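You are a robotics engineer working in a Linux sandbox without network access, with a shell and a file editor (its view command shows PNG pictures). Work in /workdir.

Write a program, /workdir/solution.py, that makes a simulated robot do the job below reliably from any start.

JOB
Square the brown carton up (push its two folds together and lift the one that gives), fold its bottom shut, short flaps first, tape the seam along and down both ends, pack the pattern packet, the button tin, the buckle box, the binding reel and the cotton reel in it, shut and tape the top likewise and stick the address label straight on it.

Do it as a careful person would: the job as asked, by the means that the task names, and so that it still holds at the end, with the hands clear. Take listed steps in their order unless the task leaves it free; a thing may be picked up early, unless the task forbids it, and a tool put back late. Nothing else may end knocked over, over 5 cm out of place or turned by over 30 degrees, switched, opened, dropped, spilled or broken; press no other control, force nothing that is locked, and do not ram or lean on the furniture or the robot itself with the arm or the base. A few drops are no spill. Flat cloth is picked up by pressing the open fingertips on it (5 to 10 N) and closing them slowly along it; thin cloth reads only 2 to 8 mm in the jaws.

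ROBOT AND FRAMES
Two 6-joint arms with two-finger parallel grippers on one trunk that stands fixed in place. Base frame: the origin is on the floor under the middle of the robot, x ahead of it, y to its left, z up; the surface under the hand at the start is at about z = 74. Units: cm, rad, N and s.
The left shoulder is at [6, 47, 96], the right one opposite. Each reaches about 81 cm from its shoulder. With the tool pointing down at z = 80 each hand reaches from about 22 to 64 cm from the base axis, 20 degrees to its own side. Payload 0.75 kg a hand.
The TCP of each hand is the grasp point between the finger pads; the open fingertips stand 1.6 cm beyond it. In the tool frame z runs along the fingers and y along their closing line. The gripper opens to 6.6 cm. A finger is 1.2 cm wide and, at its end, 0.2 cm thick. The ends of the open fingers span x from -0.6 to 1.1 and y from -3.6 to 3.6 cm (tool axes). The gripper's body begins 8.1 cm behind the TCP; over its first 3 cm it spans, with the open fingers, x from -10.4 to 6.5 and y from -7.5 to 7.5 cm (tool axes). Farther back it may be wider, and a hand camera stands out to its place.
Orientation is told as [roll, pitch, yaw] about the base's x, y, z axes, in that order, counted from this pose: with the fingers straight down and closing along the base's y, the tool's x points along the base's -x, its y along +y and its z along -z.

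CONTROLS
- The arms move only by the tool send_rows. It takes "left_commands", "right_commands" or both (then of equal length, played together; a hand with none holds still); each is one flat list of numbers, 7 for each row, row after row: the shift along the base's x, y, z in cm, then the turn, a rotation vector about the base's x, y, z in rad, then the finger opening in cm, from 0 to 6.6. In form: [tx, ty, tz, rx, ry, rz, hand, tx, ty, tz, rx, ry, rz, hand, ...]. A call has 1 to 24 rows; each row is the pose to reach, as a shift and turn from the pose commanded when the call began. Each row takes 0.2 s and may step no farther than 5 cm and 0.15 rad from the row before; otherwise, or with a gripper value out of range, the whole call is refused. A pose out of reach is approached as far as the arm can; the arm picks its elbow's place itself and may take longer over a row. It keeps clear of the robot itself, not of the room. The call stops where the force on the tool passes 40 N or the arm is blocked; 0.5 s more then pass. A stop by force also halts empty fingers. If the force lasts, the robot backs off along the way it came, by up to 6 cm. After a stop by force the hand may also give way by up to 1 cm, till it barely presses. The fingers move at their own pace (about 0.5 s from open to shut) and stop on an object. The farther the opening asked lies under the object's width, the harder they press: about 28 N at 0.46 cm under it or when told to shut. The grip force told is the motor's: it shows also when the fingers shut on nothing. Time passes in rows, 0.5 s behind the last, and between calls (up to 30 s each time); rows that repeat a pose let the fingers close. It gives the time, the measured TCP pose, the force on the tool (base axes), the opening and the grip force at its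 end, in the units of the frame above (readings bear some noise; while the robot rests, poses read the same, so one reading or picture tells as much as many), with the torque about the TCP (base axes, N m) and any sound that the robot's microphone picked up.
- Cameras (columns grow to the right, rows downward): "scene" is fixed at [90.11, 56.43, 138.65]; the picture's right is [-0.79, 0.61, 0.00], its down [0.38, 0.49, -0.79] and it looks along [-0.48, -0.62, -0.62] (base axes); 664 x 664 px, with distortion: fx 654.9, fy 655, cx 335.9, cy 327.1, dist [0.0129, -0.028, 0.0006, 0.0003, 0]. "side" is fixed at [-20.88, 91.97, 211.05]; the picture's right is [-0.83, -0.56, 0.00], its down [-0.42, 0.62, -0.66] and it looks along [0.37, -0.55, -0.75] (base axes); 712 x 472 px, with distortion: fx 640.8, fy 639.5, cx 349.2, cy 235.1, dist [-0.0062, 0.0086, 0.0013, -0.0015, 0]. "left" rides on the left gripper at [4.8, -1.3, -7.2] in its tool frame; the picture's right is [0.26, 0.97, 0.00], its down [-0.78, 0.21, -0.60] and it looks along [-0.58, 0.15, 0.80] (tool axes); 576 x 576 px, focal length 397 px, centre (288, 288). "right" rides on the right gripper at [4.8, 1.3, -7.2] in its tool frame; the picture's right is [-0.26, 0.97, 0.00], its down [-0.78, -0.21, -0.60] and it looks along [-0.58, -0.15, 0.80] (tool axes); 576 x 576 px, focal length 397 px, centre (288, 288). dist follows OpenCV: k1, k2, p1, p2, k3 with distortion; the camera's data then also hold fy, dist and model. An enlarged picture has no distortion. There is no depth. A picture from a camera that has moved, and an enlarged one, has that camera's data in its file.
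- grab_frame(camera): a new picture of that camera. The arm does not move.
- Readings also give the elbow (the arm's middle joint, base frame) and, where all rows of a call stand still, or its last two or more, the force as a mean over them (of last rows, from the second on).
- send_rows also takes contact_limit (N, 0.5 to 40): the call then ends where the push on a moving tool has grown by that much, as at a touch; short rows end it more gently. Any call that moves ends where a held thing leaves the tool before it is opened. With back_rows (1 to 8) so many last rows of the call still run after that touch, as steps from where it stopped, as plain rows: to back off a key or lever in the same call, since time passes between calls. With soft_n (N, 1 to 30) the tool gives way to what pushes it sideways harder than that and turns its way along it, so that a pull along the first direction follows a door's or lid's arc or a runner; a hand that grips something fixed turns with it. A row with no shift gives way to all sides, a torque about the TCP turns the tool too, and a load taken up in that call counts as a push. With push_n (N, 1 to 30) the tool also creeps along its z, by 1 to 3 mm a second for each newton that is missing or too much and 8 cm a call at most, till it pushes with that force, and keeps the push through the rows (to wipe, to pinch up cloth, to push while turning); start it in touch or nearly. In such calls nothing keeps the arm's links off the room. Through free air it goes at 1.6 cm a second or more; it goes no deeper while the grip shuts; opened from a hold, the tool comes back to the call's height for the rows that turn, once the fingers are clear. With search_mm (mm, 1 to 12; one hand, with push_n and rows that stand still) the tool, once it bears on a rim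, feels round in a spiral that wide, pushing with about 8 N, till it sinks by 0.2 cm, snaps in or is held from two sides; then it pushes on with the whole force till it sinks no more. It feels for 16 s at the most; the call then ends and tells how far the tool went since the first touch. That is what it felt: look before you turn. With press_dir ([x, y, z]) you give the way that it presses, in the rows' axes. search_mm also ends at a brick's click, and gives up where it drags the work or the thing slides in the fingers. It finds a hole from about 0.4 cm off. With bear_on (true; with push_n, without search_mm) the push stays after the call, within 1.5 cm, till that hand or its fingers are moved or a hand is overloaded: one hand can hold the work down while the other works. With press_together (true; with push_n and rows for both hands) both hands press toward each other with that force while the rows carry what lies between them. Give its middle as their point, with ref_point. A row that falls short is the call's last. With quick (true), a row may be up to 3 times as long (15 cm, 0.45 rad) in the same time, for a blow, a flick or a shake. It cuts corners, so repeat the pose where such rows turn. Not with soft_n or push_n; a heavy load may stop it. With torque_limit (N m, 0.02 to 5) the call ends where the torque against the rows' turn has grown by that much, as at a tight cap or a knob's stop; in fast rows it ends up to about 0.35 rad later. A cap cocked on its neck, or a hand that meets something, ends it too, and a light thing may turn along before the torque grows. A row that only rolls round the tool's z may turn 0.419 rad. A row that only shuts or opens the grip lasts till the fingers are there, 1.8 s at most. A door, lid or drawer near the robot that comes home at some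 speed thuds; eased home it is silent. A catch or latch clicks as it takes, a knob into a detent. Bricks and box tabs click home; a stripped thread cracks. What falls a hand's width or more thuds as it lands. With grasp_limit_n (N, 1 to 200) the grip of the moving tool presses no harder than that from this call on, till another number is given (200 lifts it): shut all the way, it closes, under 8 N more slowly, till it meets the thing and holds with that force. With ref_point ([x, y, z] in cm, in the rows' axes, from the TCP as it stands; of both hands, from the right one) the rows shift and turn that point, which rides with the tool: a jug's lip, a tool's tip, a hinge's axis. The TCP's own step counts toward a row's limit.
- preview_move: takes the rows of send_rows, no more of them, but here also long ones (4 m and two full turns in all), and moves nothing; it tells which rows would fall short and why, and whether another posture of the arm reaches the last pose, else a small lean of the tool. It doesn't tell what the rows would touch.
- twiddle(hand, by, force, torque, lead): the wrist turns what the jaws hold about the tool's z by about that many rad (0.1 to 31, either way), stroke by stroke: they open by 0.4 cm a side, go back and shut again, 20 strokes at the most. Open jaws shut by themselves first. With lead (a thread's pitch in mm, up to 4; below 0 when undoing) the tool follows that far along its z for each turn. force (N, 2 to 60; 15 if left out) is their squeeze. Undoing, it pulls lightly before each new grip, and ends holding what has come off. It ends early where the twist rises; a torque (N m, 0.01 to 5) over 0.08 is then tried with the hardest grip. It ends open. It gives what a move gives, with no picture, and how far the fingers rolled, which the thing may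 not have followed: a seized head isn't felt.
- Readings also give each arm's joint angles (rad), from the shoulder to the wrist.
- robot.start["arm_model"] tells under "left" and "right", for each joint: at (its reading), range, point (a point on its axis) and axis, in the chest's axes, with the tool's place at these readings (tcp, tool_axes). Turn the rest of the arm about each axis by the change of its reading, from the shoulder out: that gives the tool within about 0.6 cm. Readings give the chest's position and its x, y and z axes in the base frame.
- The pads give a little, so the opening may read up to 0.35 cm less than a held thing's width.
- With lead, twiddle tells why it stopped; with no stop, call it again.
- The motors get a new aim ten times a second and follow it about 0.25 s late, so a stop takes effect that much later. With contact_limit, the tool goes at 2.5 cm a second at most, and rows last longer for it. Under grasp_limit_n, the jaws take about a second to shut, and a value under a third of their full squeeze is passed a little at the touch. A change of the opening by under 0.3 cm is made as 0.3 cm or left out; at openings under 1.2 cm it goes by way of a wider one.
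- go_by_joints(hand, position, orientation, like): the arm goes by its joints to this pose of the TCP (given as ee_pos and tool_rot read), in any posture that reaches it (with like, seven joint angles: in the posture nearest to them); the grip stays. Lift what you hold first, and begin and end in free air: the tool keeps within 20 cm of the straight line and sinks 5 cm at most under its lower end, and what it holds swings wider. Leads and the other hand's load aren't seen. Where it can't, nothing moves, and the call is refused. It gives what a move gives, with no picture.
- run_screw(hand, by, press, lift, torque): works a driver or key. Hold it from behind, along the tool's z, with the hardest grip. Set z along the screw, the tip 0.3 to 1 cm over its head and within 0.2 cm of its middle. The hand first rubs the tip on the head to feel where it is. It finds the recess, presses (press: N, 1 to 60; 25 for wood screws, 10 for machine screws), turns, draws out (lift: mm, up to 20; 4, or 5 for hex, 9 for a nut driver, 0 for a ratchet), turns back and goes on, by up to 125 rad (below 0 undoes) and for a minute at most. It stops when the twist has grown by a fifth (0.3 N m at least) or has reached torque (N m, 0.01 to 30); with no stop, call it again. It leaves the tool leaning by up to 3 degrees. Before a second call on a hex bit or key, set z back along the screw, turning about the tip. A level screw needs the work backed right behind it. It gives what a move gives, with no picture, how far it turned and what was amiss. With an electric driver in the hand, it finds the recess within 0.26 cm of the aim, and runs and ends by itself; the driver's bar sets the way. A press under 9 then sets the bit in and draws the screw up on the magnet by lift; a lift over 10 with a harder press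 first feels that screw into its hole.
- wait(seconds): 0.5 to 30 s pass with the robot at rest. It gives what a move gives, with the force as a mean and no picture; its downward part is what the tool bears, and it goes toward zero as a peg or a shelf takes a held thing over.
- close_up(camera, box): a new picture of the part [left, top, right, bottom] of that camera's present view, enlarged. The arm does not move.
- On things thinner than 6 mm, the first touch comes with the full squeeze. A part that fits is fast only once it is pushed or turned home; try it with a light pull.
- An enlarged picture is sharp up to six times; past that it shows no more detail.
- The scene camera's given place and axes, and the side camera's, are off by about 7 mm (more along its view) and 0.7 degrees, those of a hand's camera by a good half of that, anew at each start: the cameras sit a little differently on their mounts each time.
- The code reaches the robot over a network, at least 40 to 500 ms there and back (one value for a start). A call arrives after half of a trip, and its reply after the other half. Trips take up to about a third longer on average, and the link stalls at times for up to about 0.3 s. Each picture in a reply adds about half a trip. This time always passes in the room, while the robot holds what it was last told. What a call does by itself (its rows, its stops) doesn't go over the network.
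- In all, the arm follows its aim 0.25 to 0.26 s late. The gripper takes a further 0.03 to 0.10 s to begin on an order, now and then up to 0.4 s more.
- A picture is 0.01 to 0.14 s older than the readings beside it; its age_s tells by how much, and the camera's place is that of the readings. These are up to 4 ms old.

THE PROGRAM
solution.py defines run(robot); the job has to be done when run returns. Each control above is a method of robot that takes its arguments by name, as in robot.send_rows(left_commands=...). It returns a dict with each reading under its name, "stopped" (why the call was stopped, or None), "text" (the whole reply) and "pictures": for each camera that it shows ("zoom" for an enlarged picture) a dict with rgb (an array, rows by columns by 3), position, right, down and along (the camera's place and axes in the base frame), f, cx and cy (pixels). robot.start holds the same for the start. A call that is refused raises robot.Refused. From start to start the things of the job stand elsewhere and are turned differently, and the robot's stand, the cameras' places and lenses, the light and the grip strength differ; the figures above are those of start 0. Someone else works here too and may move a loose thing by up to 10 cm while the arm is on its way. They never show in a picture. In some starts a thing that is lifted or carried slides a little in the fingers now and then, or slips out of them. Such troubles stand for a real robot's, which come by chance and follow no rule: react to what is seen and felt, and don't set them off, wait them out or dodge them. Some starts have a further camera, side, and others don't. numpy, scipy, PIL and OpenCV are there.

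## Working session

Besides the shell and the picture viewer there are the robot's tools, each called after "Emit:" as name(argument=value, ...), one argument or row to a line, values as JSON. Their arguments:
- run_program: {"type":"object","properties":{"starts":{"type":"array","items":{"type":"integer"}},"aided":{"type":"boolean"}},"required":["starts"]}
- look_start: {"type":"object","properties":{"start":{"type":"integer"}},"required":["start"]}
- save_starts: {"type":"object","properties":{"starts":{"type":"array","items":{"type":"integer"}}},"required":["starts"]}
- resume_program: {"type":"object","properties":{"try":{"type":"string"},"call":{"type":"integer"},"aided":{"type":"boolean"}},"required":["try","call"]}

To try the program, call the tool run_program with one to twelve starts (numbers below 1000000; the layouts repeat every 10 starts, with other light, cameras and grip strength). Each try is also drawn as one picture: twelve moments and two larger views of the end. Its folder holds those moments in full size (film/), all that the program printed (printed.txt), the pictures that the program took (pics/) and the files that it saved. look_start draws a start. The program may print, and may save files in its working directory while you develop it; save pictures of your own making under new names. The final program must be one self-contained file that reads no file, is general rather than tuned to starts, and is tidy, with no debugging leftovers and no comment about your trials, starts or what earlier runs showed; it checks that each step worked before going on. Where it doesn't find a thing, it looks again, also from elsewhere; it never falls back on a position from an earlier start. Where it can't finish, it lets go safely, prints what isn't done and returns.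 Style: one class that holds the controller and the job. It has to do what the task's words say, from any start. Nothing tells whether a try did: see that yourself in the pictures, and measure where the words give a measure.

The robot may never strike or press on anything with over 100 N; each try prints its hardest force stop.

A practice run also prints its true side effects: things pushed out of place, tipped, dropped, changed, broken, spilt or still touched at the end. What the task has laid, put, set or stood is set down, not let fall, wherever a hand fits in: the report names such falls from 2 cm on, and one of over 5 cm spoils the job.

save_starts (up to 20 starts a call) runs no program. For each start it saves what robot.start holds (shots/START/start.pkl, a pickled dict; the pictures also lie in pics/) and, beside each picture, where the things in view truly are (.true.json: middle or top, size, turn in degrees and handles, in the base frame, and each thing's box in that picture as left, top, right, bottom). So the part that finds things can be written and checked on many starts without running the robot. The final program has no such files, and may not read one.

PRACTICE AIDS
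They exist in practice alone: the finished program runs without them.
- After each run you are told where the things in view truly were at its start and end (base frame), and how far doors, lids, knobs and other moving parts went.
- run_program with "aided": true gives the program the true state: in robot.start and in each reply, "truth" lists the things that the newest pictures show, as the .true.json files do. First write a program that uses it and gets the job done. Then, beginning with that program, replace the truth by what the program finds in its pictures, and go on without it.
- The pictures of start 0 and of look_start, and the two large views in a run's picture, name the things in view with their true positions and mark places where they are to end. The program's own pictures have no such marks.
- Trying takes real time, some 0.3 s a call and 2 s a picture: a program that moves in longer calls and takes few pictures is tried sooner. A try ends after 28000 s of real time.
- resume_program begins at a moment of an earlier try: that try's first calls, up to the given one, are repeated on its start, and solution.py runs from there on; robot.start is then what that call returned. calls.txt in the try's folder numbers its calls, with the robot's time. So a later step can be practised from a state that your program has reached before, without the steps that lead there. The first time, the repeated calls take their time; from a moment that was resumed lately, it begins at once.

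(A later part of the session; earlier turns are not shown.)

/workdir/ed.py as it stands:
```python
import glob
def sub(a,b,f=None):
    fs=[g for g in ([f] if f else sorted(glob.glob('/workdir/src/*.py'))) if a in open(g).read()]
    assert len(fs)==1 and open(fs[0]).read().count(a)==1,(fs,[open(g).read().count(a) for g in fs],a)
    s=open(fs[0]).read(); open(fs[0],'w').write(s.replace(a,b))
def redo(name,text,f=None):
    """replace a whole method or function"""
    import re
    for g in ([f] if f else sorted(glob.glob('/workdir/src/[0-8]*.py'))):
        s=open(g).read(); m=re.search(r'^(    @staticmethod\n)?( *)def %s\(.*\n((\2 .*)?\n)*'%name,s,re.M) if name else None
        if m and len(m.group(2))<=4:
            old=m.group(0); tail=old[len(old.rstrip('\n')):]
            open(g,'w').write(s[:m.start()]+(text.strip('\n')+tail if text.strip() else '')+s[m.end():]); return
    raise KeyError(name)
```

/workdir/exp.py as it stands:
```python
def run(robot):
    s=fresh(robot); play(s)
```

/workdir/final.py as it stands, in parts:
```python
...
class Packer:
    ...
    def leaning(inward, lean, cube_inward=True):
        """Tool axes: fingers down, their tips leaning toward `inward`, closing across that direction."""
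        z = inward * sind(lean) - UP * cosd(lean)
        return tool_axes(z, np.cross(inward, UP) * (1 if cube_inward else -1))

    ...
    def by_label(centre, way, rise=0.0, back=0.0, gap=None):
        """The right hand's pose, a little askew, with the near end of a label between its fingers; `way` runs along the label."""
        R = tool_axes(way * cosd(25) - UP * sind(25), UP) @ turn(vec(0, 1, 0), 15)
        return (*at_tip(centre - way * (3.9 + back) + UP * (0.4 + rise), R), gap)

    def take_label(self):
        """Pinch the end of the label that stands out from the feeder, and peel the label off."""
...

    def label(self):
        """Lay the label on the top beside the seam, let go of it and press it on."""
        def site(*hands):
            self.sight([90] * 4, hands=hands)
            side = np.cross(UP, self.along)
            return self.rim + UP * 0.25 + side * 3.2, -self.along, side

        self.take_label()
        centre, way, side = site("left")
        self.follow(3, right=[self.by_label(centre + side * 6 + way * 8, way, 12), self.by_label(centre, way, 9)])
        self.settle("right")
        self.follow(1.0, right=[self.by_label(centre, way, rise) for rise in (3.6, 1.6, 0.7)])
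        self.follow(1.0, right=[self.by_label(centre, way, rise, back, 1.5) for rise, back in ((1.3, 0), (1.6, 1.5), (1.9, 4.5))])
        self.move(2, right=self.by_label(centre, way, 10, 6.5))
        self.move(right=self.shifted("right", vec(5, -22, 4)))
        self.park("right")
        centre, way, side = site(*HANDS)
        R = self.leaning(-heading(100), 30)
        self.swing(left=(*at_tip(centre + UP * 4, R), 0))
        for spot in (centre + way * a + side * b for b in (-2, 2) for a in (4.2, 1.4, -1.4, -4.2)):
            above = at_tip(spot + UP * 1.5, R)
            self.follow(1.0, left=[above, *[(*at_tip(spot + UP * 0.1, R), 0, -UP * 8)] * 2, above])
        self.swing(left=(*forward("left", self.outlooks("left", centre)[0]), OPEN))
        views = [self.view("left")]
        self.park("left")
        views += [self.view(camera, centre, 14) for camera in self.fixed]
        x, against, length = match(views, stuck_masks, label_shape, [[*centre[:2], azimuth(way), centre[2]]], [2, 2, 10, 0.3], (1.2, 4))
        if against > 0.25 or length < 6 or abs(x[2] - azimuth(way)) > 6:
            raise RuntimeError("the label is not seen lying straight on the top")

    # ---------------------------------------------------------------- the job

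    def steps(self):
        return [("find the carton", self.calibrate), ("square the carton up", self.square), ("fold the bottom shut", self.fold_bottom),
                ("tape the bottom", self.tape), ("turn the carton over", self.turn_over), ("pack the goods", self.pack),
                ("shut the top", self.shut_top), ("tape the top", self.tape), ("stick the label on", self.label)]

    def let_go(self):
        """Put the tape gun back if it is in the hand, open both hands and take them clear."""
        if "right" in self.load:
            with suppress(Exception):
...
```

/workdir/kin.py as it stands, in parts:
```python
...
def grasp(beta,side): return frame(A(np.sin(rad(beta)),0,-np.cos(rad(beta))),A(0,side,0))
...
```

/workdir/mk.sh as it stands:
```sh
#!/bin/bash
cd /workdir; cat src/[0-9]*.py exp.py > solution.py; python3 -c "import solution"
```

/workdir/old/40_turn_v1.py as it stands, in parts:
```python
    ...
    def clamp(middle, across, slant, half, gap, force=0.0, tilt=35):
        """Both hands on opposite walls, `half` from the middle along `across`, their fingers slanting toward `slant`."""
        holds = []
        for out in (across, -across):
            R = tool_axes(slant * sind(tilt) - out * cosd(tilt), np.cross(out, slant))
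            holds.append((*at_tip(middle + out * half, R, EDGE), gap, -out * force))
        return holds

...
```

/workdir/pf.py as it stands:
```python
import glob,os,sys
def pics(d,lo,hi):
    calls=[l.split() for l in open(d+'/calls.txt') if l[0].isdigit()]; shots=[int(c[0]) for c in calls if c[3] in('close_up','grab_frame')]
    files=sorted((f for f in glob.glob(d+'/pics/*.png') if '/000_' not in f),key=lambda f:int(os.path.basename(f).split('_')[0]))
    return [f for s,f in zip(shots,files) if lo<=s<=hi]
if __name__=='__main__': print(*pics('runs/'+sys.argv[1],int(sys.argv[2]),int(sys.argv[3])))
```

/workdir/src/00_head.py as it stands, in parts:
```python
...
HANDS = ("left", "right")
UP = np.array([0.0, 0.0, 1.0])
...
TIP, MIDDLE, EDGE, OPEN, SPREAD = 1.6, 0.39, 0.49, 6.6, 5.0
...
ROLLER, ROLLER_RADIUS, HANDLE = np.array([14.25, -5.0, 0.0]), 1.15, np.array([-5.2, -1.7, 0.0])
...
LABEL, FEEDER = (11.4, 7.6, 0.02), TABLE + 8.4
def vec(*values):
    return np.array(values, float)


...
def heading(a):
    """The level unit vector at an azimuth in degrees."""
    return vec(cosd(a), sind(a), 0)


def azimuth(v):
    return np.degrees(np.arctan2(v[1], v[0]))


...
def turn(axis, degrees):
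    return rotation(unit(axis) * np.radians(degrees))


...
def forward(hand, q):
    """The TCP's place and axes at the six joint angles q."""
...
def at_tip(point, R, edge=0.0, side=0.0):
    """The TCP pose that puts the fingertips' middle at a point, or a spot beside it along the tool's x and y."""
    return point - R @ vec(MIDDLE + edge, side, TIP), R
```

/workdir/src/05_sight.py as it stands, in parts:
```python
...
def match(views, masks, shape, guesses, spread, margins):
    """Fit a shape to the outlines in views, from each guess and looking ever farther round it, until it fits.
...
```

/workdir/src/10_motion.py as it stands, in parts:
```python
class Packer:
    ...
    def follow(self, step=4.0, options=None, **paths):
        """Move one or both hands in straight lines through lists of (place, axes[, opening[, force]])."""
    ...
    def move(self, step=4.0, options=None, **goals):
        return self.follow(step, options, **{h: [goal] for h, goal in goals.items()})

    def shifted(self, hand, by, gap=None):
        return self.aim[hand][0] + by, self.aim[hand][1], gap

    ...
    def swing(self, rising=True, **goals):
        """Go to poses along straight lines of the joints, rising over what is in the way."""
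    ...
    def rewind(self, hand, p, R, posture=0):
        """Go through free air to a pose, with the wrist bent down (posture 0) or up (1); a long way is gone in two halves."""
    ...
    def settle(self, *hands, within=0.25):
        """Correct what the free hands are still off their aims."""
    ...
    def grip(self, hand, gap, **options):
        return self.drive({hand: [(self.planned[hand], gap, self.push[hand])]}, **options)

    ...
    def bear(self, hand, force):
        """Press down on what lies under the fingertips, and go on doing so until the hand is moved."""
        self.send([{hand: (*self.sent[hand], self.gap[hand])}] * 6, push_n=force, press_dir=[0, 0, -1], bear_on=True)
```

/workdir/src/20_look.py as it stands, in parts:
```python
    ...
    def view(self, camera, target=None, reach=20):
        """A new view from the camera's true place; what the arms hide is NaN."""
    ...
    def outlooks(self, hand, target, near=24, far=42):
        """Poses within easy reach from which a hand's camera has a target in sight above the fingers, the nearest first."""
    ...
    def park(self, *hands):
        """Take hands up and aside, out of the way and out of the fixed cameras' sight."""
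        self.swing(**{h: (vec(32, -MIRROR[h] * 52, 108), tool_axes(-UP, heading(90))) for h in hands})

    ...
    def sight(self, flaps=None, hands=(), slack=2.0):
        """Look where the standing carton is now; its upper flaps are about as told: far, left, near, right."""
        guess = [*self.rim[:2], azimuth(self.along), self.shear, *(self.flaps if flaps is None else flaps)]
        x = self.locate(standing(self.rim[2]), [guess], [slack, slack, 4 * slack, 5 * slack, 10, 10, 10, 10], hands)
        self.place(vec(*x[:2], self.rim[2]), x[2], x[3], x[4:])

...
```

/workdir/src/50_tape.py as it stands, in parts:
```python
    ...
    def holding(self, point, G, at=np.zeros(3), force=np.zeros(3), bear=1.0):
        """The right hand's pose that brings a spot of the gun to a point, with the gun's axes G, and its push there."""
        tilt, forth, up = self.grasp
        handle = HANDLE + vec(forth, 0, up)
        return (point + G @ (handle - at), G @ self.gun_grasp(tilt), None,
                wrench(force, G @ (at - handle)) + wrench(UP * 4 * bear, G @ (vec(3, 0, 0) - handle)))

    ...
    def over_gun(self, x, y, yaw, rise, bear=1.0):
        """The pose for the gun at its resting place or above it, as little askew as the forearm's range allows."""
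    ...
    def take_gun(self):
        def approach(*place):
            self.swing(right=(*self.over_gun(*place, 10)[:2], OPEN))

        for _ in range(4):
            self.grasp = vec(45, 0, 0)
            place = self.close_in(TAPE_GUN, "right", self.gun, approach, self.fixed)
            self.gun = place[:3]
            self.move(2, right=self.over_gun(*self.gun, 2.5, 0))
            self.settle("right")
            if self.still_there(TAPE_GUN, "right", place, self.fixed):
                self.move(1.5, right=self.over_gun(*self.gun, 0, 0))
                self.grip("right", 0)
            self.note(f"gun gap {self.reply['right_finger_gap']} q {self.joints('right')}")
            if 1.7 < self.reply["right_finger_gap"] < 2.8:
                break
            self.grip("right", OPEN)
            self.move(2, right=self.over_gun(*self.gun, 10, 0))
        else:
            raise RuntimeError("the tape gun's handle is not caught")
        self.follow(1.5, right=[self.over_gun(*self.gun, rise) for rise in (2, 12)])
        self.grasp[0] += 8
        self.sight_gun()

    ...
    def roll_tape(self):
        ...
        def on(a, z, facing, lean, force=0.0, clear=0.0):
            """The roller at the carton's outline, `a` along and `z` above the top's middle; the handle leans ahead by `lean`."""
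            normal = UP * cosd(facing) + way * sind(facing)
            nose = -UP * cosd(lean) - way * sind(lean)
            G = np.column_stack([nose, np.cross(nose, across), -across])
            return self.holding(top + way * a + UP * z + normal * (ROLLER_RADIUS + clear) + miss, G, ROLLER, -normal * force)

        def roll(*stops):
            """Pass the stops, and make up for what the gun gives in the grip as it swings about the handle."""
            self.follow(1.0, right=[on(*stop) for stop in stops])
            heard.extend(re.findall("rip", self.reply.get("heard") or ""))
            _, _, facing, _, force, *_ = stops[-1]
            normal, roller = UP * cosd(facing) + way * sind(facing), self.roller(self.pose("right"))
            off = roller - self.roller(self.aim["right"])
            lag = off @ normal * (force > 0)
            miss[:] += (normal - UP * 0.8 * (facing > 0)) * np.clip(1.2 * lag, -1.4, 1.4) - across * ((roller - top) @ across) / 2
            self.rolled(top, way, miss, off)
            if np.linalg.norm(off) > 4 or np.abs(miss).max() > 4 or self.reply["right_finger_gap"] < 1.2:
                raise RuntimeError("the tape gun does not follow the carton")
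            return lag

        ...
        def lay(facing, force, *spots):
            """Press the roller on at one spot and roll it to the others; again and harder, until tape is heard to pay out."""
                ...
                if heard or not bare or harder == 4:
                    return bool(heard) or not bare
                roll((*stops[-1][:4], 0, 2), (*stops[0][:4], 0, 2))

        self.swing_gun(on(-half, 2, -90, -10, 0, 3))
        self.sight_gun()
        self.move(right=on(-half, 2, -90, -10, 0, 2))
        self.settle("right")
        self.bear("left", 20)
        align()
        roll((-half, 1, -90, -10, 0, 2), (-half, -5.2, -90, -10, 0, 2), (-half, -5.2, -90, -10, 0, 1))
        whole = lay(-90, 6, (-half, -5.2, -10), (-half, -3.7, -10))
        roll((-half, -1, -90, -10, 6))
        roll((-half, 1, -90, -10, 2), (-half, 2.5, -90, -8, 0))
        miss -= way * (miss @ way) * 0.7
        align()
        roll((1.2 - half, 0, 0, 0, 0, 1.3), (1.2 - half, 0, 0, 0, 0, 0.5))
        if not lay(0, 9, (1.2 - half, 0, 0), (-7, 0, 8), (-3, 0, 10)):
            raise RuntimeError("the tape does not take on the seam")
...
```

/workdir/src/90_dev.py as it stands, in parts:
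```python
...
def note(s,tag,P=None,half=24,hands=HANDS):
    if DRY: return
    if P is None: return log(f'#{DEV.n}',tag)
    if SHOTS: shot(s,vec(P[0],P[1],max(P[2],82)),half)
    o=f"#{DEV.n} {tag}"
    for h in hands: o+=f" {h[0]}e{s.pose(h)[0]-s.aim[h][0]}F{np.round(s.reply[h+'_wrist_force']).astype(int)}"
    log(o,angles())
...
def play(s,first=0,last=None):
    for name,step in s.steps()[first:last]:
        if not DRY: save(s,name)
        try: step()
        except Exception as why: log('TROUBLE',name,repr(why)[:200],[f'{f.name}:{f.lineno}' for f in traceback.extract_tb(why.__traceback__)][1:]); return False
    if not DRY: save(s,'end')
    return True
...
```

```bash
cd /workdir && export PYTHONPATH=/workdir:$PYTHONPATH && cat > /tmp/e.py <<'E'
from ed import *
redo('label','''    def label(self):
        """Lay the label on the top beside the seam, hold it down while the right hand lets go of it, and press it on."""
        def site(*hands):
            self.sight([90] * 4, hands=hands)
            side = np.cross(UP, self.along)
            return self.rim + UP * 0.25 + side * 3.2, -self.along, side

        def over(a, b, height=1.5, force=0.0):
            """The left hand's fingertips over a spot of the label."""
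            R = self.leaning(-heading(90), 35) @ turn(UP, 45)
            return (*at_tip(centre + way * a + side * b + UP * height, R), 0, -UP * force)

        def dab(a, b):
            return [over(a, b), over(a, b, 0.1, 8), over(a, b, 0.1, 8), over(a, b)]

        def lies_straight():
            self.swing(left=(*forward("left", self.outlooks("left", centre)[0]), OPEN))
            views = [self.view("left")]
            self.park("left")
            views += [self.view(camera, centre, 14) for camera in self.fixed]
            x, against, length = match(views, stuck_masks, label_shape, [[*centre[:2], azimuth(way), centre[2]]], [2, 2, 10, 0.3], (1.2, 4))
            return against < 0.25 and length > 15 and np.linalg.norm(x[:2] - centre[:2]) < 3 and abs(x[2] - azimuth(way)) < 6

        self.take_label()
        for _ in range(2):
            centre, way, side = site("left")
            aside = over(0, -11, 8)
            self.swing(left=aside[:3])
            self.follow(3, right=[self.by_label(centre + side * 6 + way * 8, way, 12), self.by_label(centre, way, 9)])
            self.settle("right")
            self.follow(1.0, right=[self.by_label(centre, way, rise) for rise in (3.6, 1.6, 0.7)])
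            self.move(left=over(4.2, -2, 3.5))
            self.follow(1.0, left=dab(4.2, -2) + dab(1.8, -2)[:-1])
            self.note("laid", centre, 12)
            self.follow(1.0, right=[self.by_label(centre, way, rise, back, 1.5) for rise, back in ((1.3, 0), (1.6, 1.5), (1.9, 4.5))])
            self.note("backed", centre, 12)
            self.move(2, right=self.by_label(centre, way, 10, 6.5, 0))
            self.note("off", centre, 12)
            self.follow(3, left=[over(1.8, -2, 3), aside])
            self.move(right=self.shifted("right", vec(5, -22, 4)))
            self.park(*HANDS)
            centre, way, side = site(*HANDS)
            self.swing(left=over(4.2, 2, 4)[:3])
            for a, b in ((4.2, 2), (1.4, 2), (-1.4, 2), (-4.2, 2), (-4.2, -2), (-1.4, -2)):
                self.follow(1.0, left=dab(a, b))
            self.note("dabbed", centre, 14, ["left"])
            if lies_straight():
                return
            self.rewind("right", *self.by_label(vec(48, -45, FEEDER), heading(0), 18)[:2], 1)
        raise RuntimeError("the label is not seen lying straight on the top")
''')
sub('''            return self.holding(top + way * a + UP * z + normal * (ROLLER_RADIUS + clear) + miss, G, ROLLER, -normal * force)''',
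'''            # The arm lags to one side while the handle swings ahead.
            lead = across * 0.65 * (a > 0 and facing == 0)
            return self.holding(top + way * a + UP * z + normal * (ROLLER_RADIUS + clear) + miss + lead, G, ROLLER, -normal * force)''')
sub('''            miss[:] += (normal - UP * 0.8 * (facing > 0)) * np.clip(1.2 * lag, -1.4, 1.4) - across * ((roller - top) @ across) / 2''',
'''            deeper = np.clip(1.2 * lag, max(-1.4, -2.6 - miss @ normal), 1.4)
            miss[:] += (normal - UP * 0.8 * (facing > 0)) * deeper - across * ((roller - top) @ across) / 2''')
sub('''        self.bear("left", 20)
        whole &= lay(0, 9, (-2.5, 0, 12)''','''        self.bear("left", 20)
        roll((-3, 0, 0, 10, 0, 0.7))
        whole &= lay(0, 9, (-2.5, 0, 12)''')
E
python3 /tmp/e.py && ./mk.sh && python3 dry.py q 2>&1 | tail -12
```

```text
start 8
  call 141 spread:1505  HANDS 1.4 apart
  call 312 label:1668  r: w48.7 room0.36 q4 0.46 jump0.59 q=[1.39, 0.59, 1.47, 1.99, -1.47, 0.64]
  call 316 label:1672  HANDS 0.7 apart
  call 317 label:1674  HANDS 0.3 apart
  calls 332 time 696
start 9
  call 142 spread:1505  HANDS 1.4 apart
  call 314 label:1668  r: w48.8 room0.34 q4 0.42 jump0.61 q=[1.39, 0.6, 1.46, 1.99, -1.47, 0.64]
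  call 318 label:1672  HANDS 0.7 apart
  call 319 label:1674  HANDS 0.3 apart
  calls 334 time 704
```

```bash
cd /workdir && export PYTHONPATH=/workdir:$PYTHONPATH && cat > /tmp/e.py <<'E'
from ed import *
sub('''        self.take_label()
        for _ in range(2):
            centre, way, side = site("left")
''','''        self.take_label()
        lifted = self.aim["right"]
        for again in (False, True):
            if again:
                self.grip("right", 0)
                self.rewind("right", *lifted, 1)
            centre, way, side = site("left")
''')
sub('''self.by_label(centre, way, 10, 6.5, 0))''','''self.by_label(centre, way, 10, 6.5))''')
sub('''                return
            self.rewind("right", *self.by_label(vec(48, -45, FEEDER), heading(0), 18)[:2], 1)
''','''                return
''')
E
python3 /tmp/e.py && ./mk.sh && python3 dry.py q 2>&1 | grep -vE "spread|label:" | tail -30
```

```text
start 0
  call 58 fold_long:1182  HANDS 1.4 apart
  calls 327 time 680
start 1
  calls 332 time 692
start 2
  call 181 put_in:1566  l: w59.7 room0.38 q4 1.14 jump0.13 q=[0.97, 0.84, 0.54, -0.05, 1.81, -0.62]
  calls 332 time 698
start 3
  call 146 approach:1539  l: w59.9 room0.46 q4 1.03 jump0.19 q=[0.37, 0.77, 1.04, -0.15, 1.03, 1.33]
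  call 147 put_in:1556  l: w59.9 room0.23 q4 1.09 jump0.13 q=[0.28, 0.99, 0.67, -0.12, 1.17, 1.22]
  calls 332 time 704
start 4
  call 153 put_in:1566  l: w59.7 room0.39 q4 0.97 jump0.15 q=[0.97, 0.84, 0.54, 0.06, 1.66, -0.59]
  calls 332 time 698
start 5
  calls 327 time 683
start 6
  call 147 put_in:1556  l: w59.9 room0.34 q4 1.27 jump0.25 q=[0.21, 0.77, 1.05, 0.11, 1.27, -1.29]
  calls 331 time 695
start 7
  calls 333 time 700
start 8
  calls 332 time 696
start 9
  calls 334 time 704
```

```bash
cd /workdir && grep -h "!!" runs/06[5-9]_*/log.txt runs/07*/log.txt | grep -v "heard:snap" | sed -E 's/#[0-9]+ //; s/:[0-9]+//; s/[0-9.]+/N/g' | cut -c1-130 | sort | uniq -c | sort -rn | head -40
```

```text
     10   !! put_in stopped in row N (left hand): the force on the tool passed its limit at N N (the readings
      9   !! square_up stopped in row N (right hand): the arm was blocked (hand on something outside); the comman
      5   !! put_in stopped in row N (left hand): the held thing left the tool; the commanded pose is now the 
      4   !! take_label  right hand out of reach, approached as far as the arm can:row N (row N: the arm would meet the robot's body;
      3   !! fold_short stopped in row N (right hand): the force on the tool passed its limit at N N (the reading
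      2   !! turn_over  left hand out of reach, approached as far as the arm can:row N (row N: the arm would meet the robot's bod
      2   !! put_in  left hand out of reach, approached as far as the arm can:row N (row N: joint N at its end (N is at the shou
      1   !! square_up stopped in row N (right hand): the force on the tool passed its limit at N N (the reading
      1   !! put_in  left hand out of reach, approached as far as the arm can:row N (row N: joint N at its end (N is at the sh
      1   !! find stopped in row N (right hand): the force on the tool passed its limit at N N (the reading
      1   !! find  heard:thud
```

```bash
cd /workdir && grep -l "held thing left" runs/06[5-9]_*/log.txt runs/07*/log.txt | while read f; do echo $f; grep -B2 -A5 "held thing left" $f | sed 's/  */ /g' | cut -c1-150; done | head -70; grep -l "heard:thud" runs/06[5-9]_*/log.txt runs/07*/log.txt
```

```text
runs/067_start136/log.txt
#293 fit [49.4 40. 0. 74.9] v1 0.00 L13 button tin err[-0.6 0.6 1.2] yaw -88.0
#299 button tin gap 5.24 le[ 0. -0. -0.1]F[1 1 4] th=87 B[f90 l90] T[f-16] C[39.2 -1.1 79.2] y87
 !! #300 put_in:1512 stopped in row 4 (left hand): the held thing left the tool; the commanded pose is now the 
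#304 fit [ 39. -0.7 87.4 87.6 -15.7 -0.7 -17.5 1.5] v2 0.03 L43 err[-0.2 0.3 0. 0.6 0.2] th=87 B[b90] T[f-16 b-17] C[39.2 -1.1 79.2] y87
#308 put gap 0.0 le[-0.1 -0.1 0.1]F[ 1 -2 4] th=87 B[f90 b90 l90 r90] T[f-16 b-17] C[39.2 -1. 79.2] y87
#313 search button tin [49.5 40. 0. ] 1.00
#315 fit [49.7 40.1 0. 75. ] v1 0.00 L12 button tin err[-0.5 0.5 1.3] yaw -89.0
 MOVED #317 button tin [50.2 39.6 76.1] [56. 39. 76.1] near7
--
#334 button tin gap 5.24 le[ 0. 0.1 -0.1]F[3 0 4] th=87 B[f90 l90] T[f-16] C[39.2 -1.1 79.2] y87
 MOVED #336 button tin [57.5 38.9 83.7] [56.2 36.8 76.1] near17
 !! #336 put_in:1516 stopped in row 4 (left hand): the held thing left the tool; the commanded pose is now the 
#337 put gap 3.25 le[0. 0. 0.]F[13 -2 0] th=87 B[f90 l90] T[f-16] C[39.2 -1.1 79.2] y87
 MOVED #342 button tin [56. 36.5 76.1] [53.5 33.7 76.1] near7
 MOVED #342 buckle box [50.3 30.4 76. ] [49.3 29.2 76. ] near13
#346 search button tin [53. 34. 0.] 1.00
#348 fit [52.8 34.3 0. 74.9] v1 0.00 L13 button tin err[-0.6 0.6 1.2] yaw -82.0
runs/070_start174/log.txt
#313 fit [50.8 43.4 62.1 74.8] v1 0.00 L25 buckle box err[ 0.3 -0.7 -0.1] yaw 63.0
#316 buckle box gap 3.9 21.3 le[0.2 0.1 0. ]F[ 1 -1 3] th=88 B[f90 l90] C[39. -0.2 79.2] y88
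 !! #317 put_in:1521 stopped in row 4 (left hand): the held thing left the tool; the commanded pose is now the 
#318 put gap 0.0 le[0. 0. 0.]F[-2 0 1] th=88 B[l90] T[f-17] C[39. -0.2 79.2] y88
#324 fit [ 38.8 -0.6 87.5 87.7 -17.9 2.5 -19.7 1.6] v2 0.02 L82 
#326 search buckle box [51. 43. 80.] 0.79
#328 fit [50.9 42.8 66.4 74.7] v1 0.03 L21 buckle box err[ 0.2 -0.9 -0.2] yaw 67.0
#329 fingers free [8.6 2.8]
runs/071_start183/log.txt
#269 fit [68.3 29.3 50.4 75. ] v1 0.01 L20 pattern packet err[ 0.5 -0.6 0.1] yaw -129.0
#272 pattern packet gap 5.68 26.9 le[-0. 0.1 0.2]F[-3 1 4] th=87 B[l90] T[f-16] C[39.4 -0.2 79.2] y88
 !! #273 put_in:1562 stopped in row 5 (left hand): the held thing left the tool; the commanded pose is now the 
#274 put gap 0.0 le[0. 0. 0.]F[ 2 -1 1] th=87 B[l90] T[f-16] C[39.4 -0.2 79.2] y88
#280 fit [ 39.5 -0.6 86.8 87.1 -15.1 0.9 -16.5 1.9] v2 0.00 L86 
#282 search pattern packet [67.5 29. 50. ] 0.92
#284 fit [68.1 29.4 50.6 75. ] v1 0.00 L33 pattern packet err[ 0.4 -0.6 0.1] yaw -129.0
#285 fingers free [4.2 4.3]
--
#313 fit [64.5 39. 0. 75.3] v1 0.00 L13 button tin err[ 0.4 -0.5 1.6] yaw -133.0
#316 button tin gap 5.24 27.1 le[ 0. 0.2 -0.1]F[-2 1 3] th=87 B[l90] T[f-16] C[39.2 -0.2 79.2] y87
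 !! #317 put_in:1562 stopped in row 5 (left hand): the held thing left the tool; the commanded pose is now the 
#318 put gap 0.0 le[0. 0. 0.]F[-8 1 0] th=87 B[l90] T[f-16] C[39.2 -0.2 79.2] y87
#324 fit [ 39.2 -0.5 86.4 87.2 -15.5 1.1 -16.6 1.6] v2 0.03 L86 
#326 search button tin [64.5 38.5 0. ] 1.00
#328 fit [64.5 38.9 0. 75.3] v1 0.00 L13 button tin err[ 0.2 -0.5 1.6] yaw -133.0
#329 fingers free [2.7 2.5]
runs/067_start122/log.txt
```

```bash
cd /workdir && export PYTHONPATH=/workdir:$PYTHONPATH && cat > /tmp/e.py <<'E'
from ed import *
sub('''            self.swing(right=(*self.over_gun(*place, 10)[:2], OPEN))

''','''            self.swing(right=(*self.over_gun(*place, 10)[:2], OPEN))

        def caught():
            return 1.7 < self.reply["right_finger_gap"] < 2.8

''')
sub('''            if 1.7 < self.reply["right_finger_gap"] < 2.8:
                break
''','''            if caught():
                self.follow(1.5, right=[self.over_gun(*self.gun, rise) for rise in (2, 12)])
            if caught():
                break
''')
sub('''        self.follow(1.5, right=[self.over_gun(*self.gun, rise) for rise in (2, 12)])
        self.grasp[0] += 8''','''        self.grasp[0] += 8''')
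sub('''[1:]); return False''','''[1:]); s.let_go(); return False''','90_dev.py')
E
cat ed.py | head -20; python3 /tmp/e.py && ./mk.sh && python3 dry.py q 0 5 2>&1 | tail -12; grep -h "gun gap" runs/07*/log.txt | awk '{print $4}' | sort -n | sed -n '1p;$p'
```

```text
import glob
def sub(a,b,f=None):
    fs=[g for g in ([f] if f else sorted(glob.glob('/workdir/src/*.py'))) if a in open(g).read()]
    assert len(fs)==1 and open(fs[0]).read().count(a)==1,(fs,[open(g).read().count(a) for g in fs],a)
    s=open(fs[0]).read(); open(fs[0],'w').write(s.replace(a,b))
def redo(name,text,f=None):
    """replace a whole method or function"""
    import re
    for g in ([f] if f else sorted(glob.glob('/workdir/src/[0-8]*.py'))):
        s=open(g).read(); m=re.search(r'^(    @staticmethod\n)?( *)def %s\(.*\n((\2 .*)?\n)*'%name,s,re.M) if name else None
        if m and len(m.group(2))<=4:
            old=m.group(0); tail=old[len(old.rstrip('\n')):]
            open(g,'w').write(s[:m.start()]+(text.strip('\n')+tail if text.strip() else '')+s[m.end():]); return
    raise KeyError(name)
2.16
2.2Traceback (most recent call last):
  File "/tmp/e.py", line 19, in <module>
    sub('''[1:]); return False''','''[1:]); s.let_go(); return False''','90_dev.py')
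    ~~~^^^^^^^^^^^^^^^^^^^^^^^^^^^^^^^^^^^^^^^^^^^^^^^^^^^^^^^^^^^^^^^^^^^^^^^^^^^^^
  File "/workdir/ed.py", line 3, in sub
    fs=[g for g in ([f] if f else sorted(glob.glob('/workdir/src/*.py'))) if a in open(g).read()]
                                                                                  ~~~~^^^
FileNotFoundError: [Errno 2] No such file or directory: '90_dev.py'
```

```bash
cd /workdir && sed -i 's/\[1:\]); return False/[1:]); s.let_go(); return False/' src/90_dev.py && grep -c "s.let_go()" src/90_dev.py && ./mk.sh && python3 dry.py q 0 5 2>&1 | tail -12; sed -n '/def take_gun/,/def return_gun/p' src/50_tape.py; rm -rf old/src072; cp -r src old/src072
```

```text
1
  call 58 fold_long:1182  HANDS 1.4 apart
  call 136 spread:1509  HANDS 1.4 apart
  call 307 label:1676  r: w48.8 room0.36 q4 0.45 jump0.50 q=[1.39, 0.6, 1.47, 1.99, -1.47, 0.64]
  call 311 label:1680  HANDS 0.7 apart
  call 312 label:1682  HANDS 0.3 apart
  calls 327 time 680
start 5
  call 136 spread:1509  HANDS 1.5 apart
  call 307 label:1676  r: w48.7 room0.36 q4 0.46 jump0.46 q=[1.39, 0.6, 1.47, 1.99, -1.47, 0.64]
  call 311 label:1680  HANDS 0.7 apart
  call 312 label:1682  HANDS 0.3 apart
  calls 327 time 683
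    def take_gun(self):
        def approach(*place):
            self.swing(right=(*self.over_gun(*place, 10)[:2], OPEN))

        def caught():
            return 1.7 < self.reply["right_finger_gap"] < 2.8

        for _ in range(4):
            self.grasp = vec(45, 0, 0)
            place = self.close_in(TAPE_GUN, "right", self.gun, approach, self.fixed)
            self.gun = place[:3]
            self.move(2, right=self.over_gun(*self.gun, 2.5, 0))
            self.settle("right")
            if self.still_there(TAPE_GUN, "right", place, self.fixed):
                self.move(1.5, right=self.over_gun(*self.gun, 0, 0))
                self.grip("right", 0)
            self.note(f"gun gap {self.reply['right_finger_gap']} q {self.joints('right')}")
            if caught():
                self.follow(1.5, right=[self.over_gun(*self.gun, rise) for rise in (2, 12)])
            if caught():
                break
            self.grip("right", OPEN)
            self.move(2, right=self.over_gun(*self.gun, 10, 0))
        else:
            raise RuntimeError("the tape gun's handle is not caught")
        self.grasp[0] += 8
        self.sight_gun()

    def return_gun(self):
```

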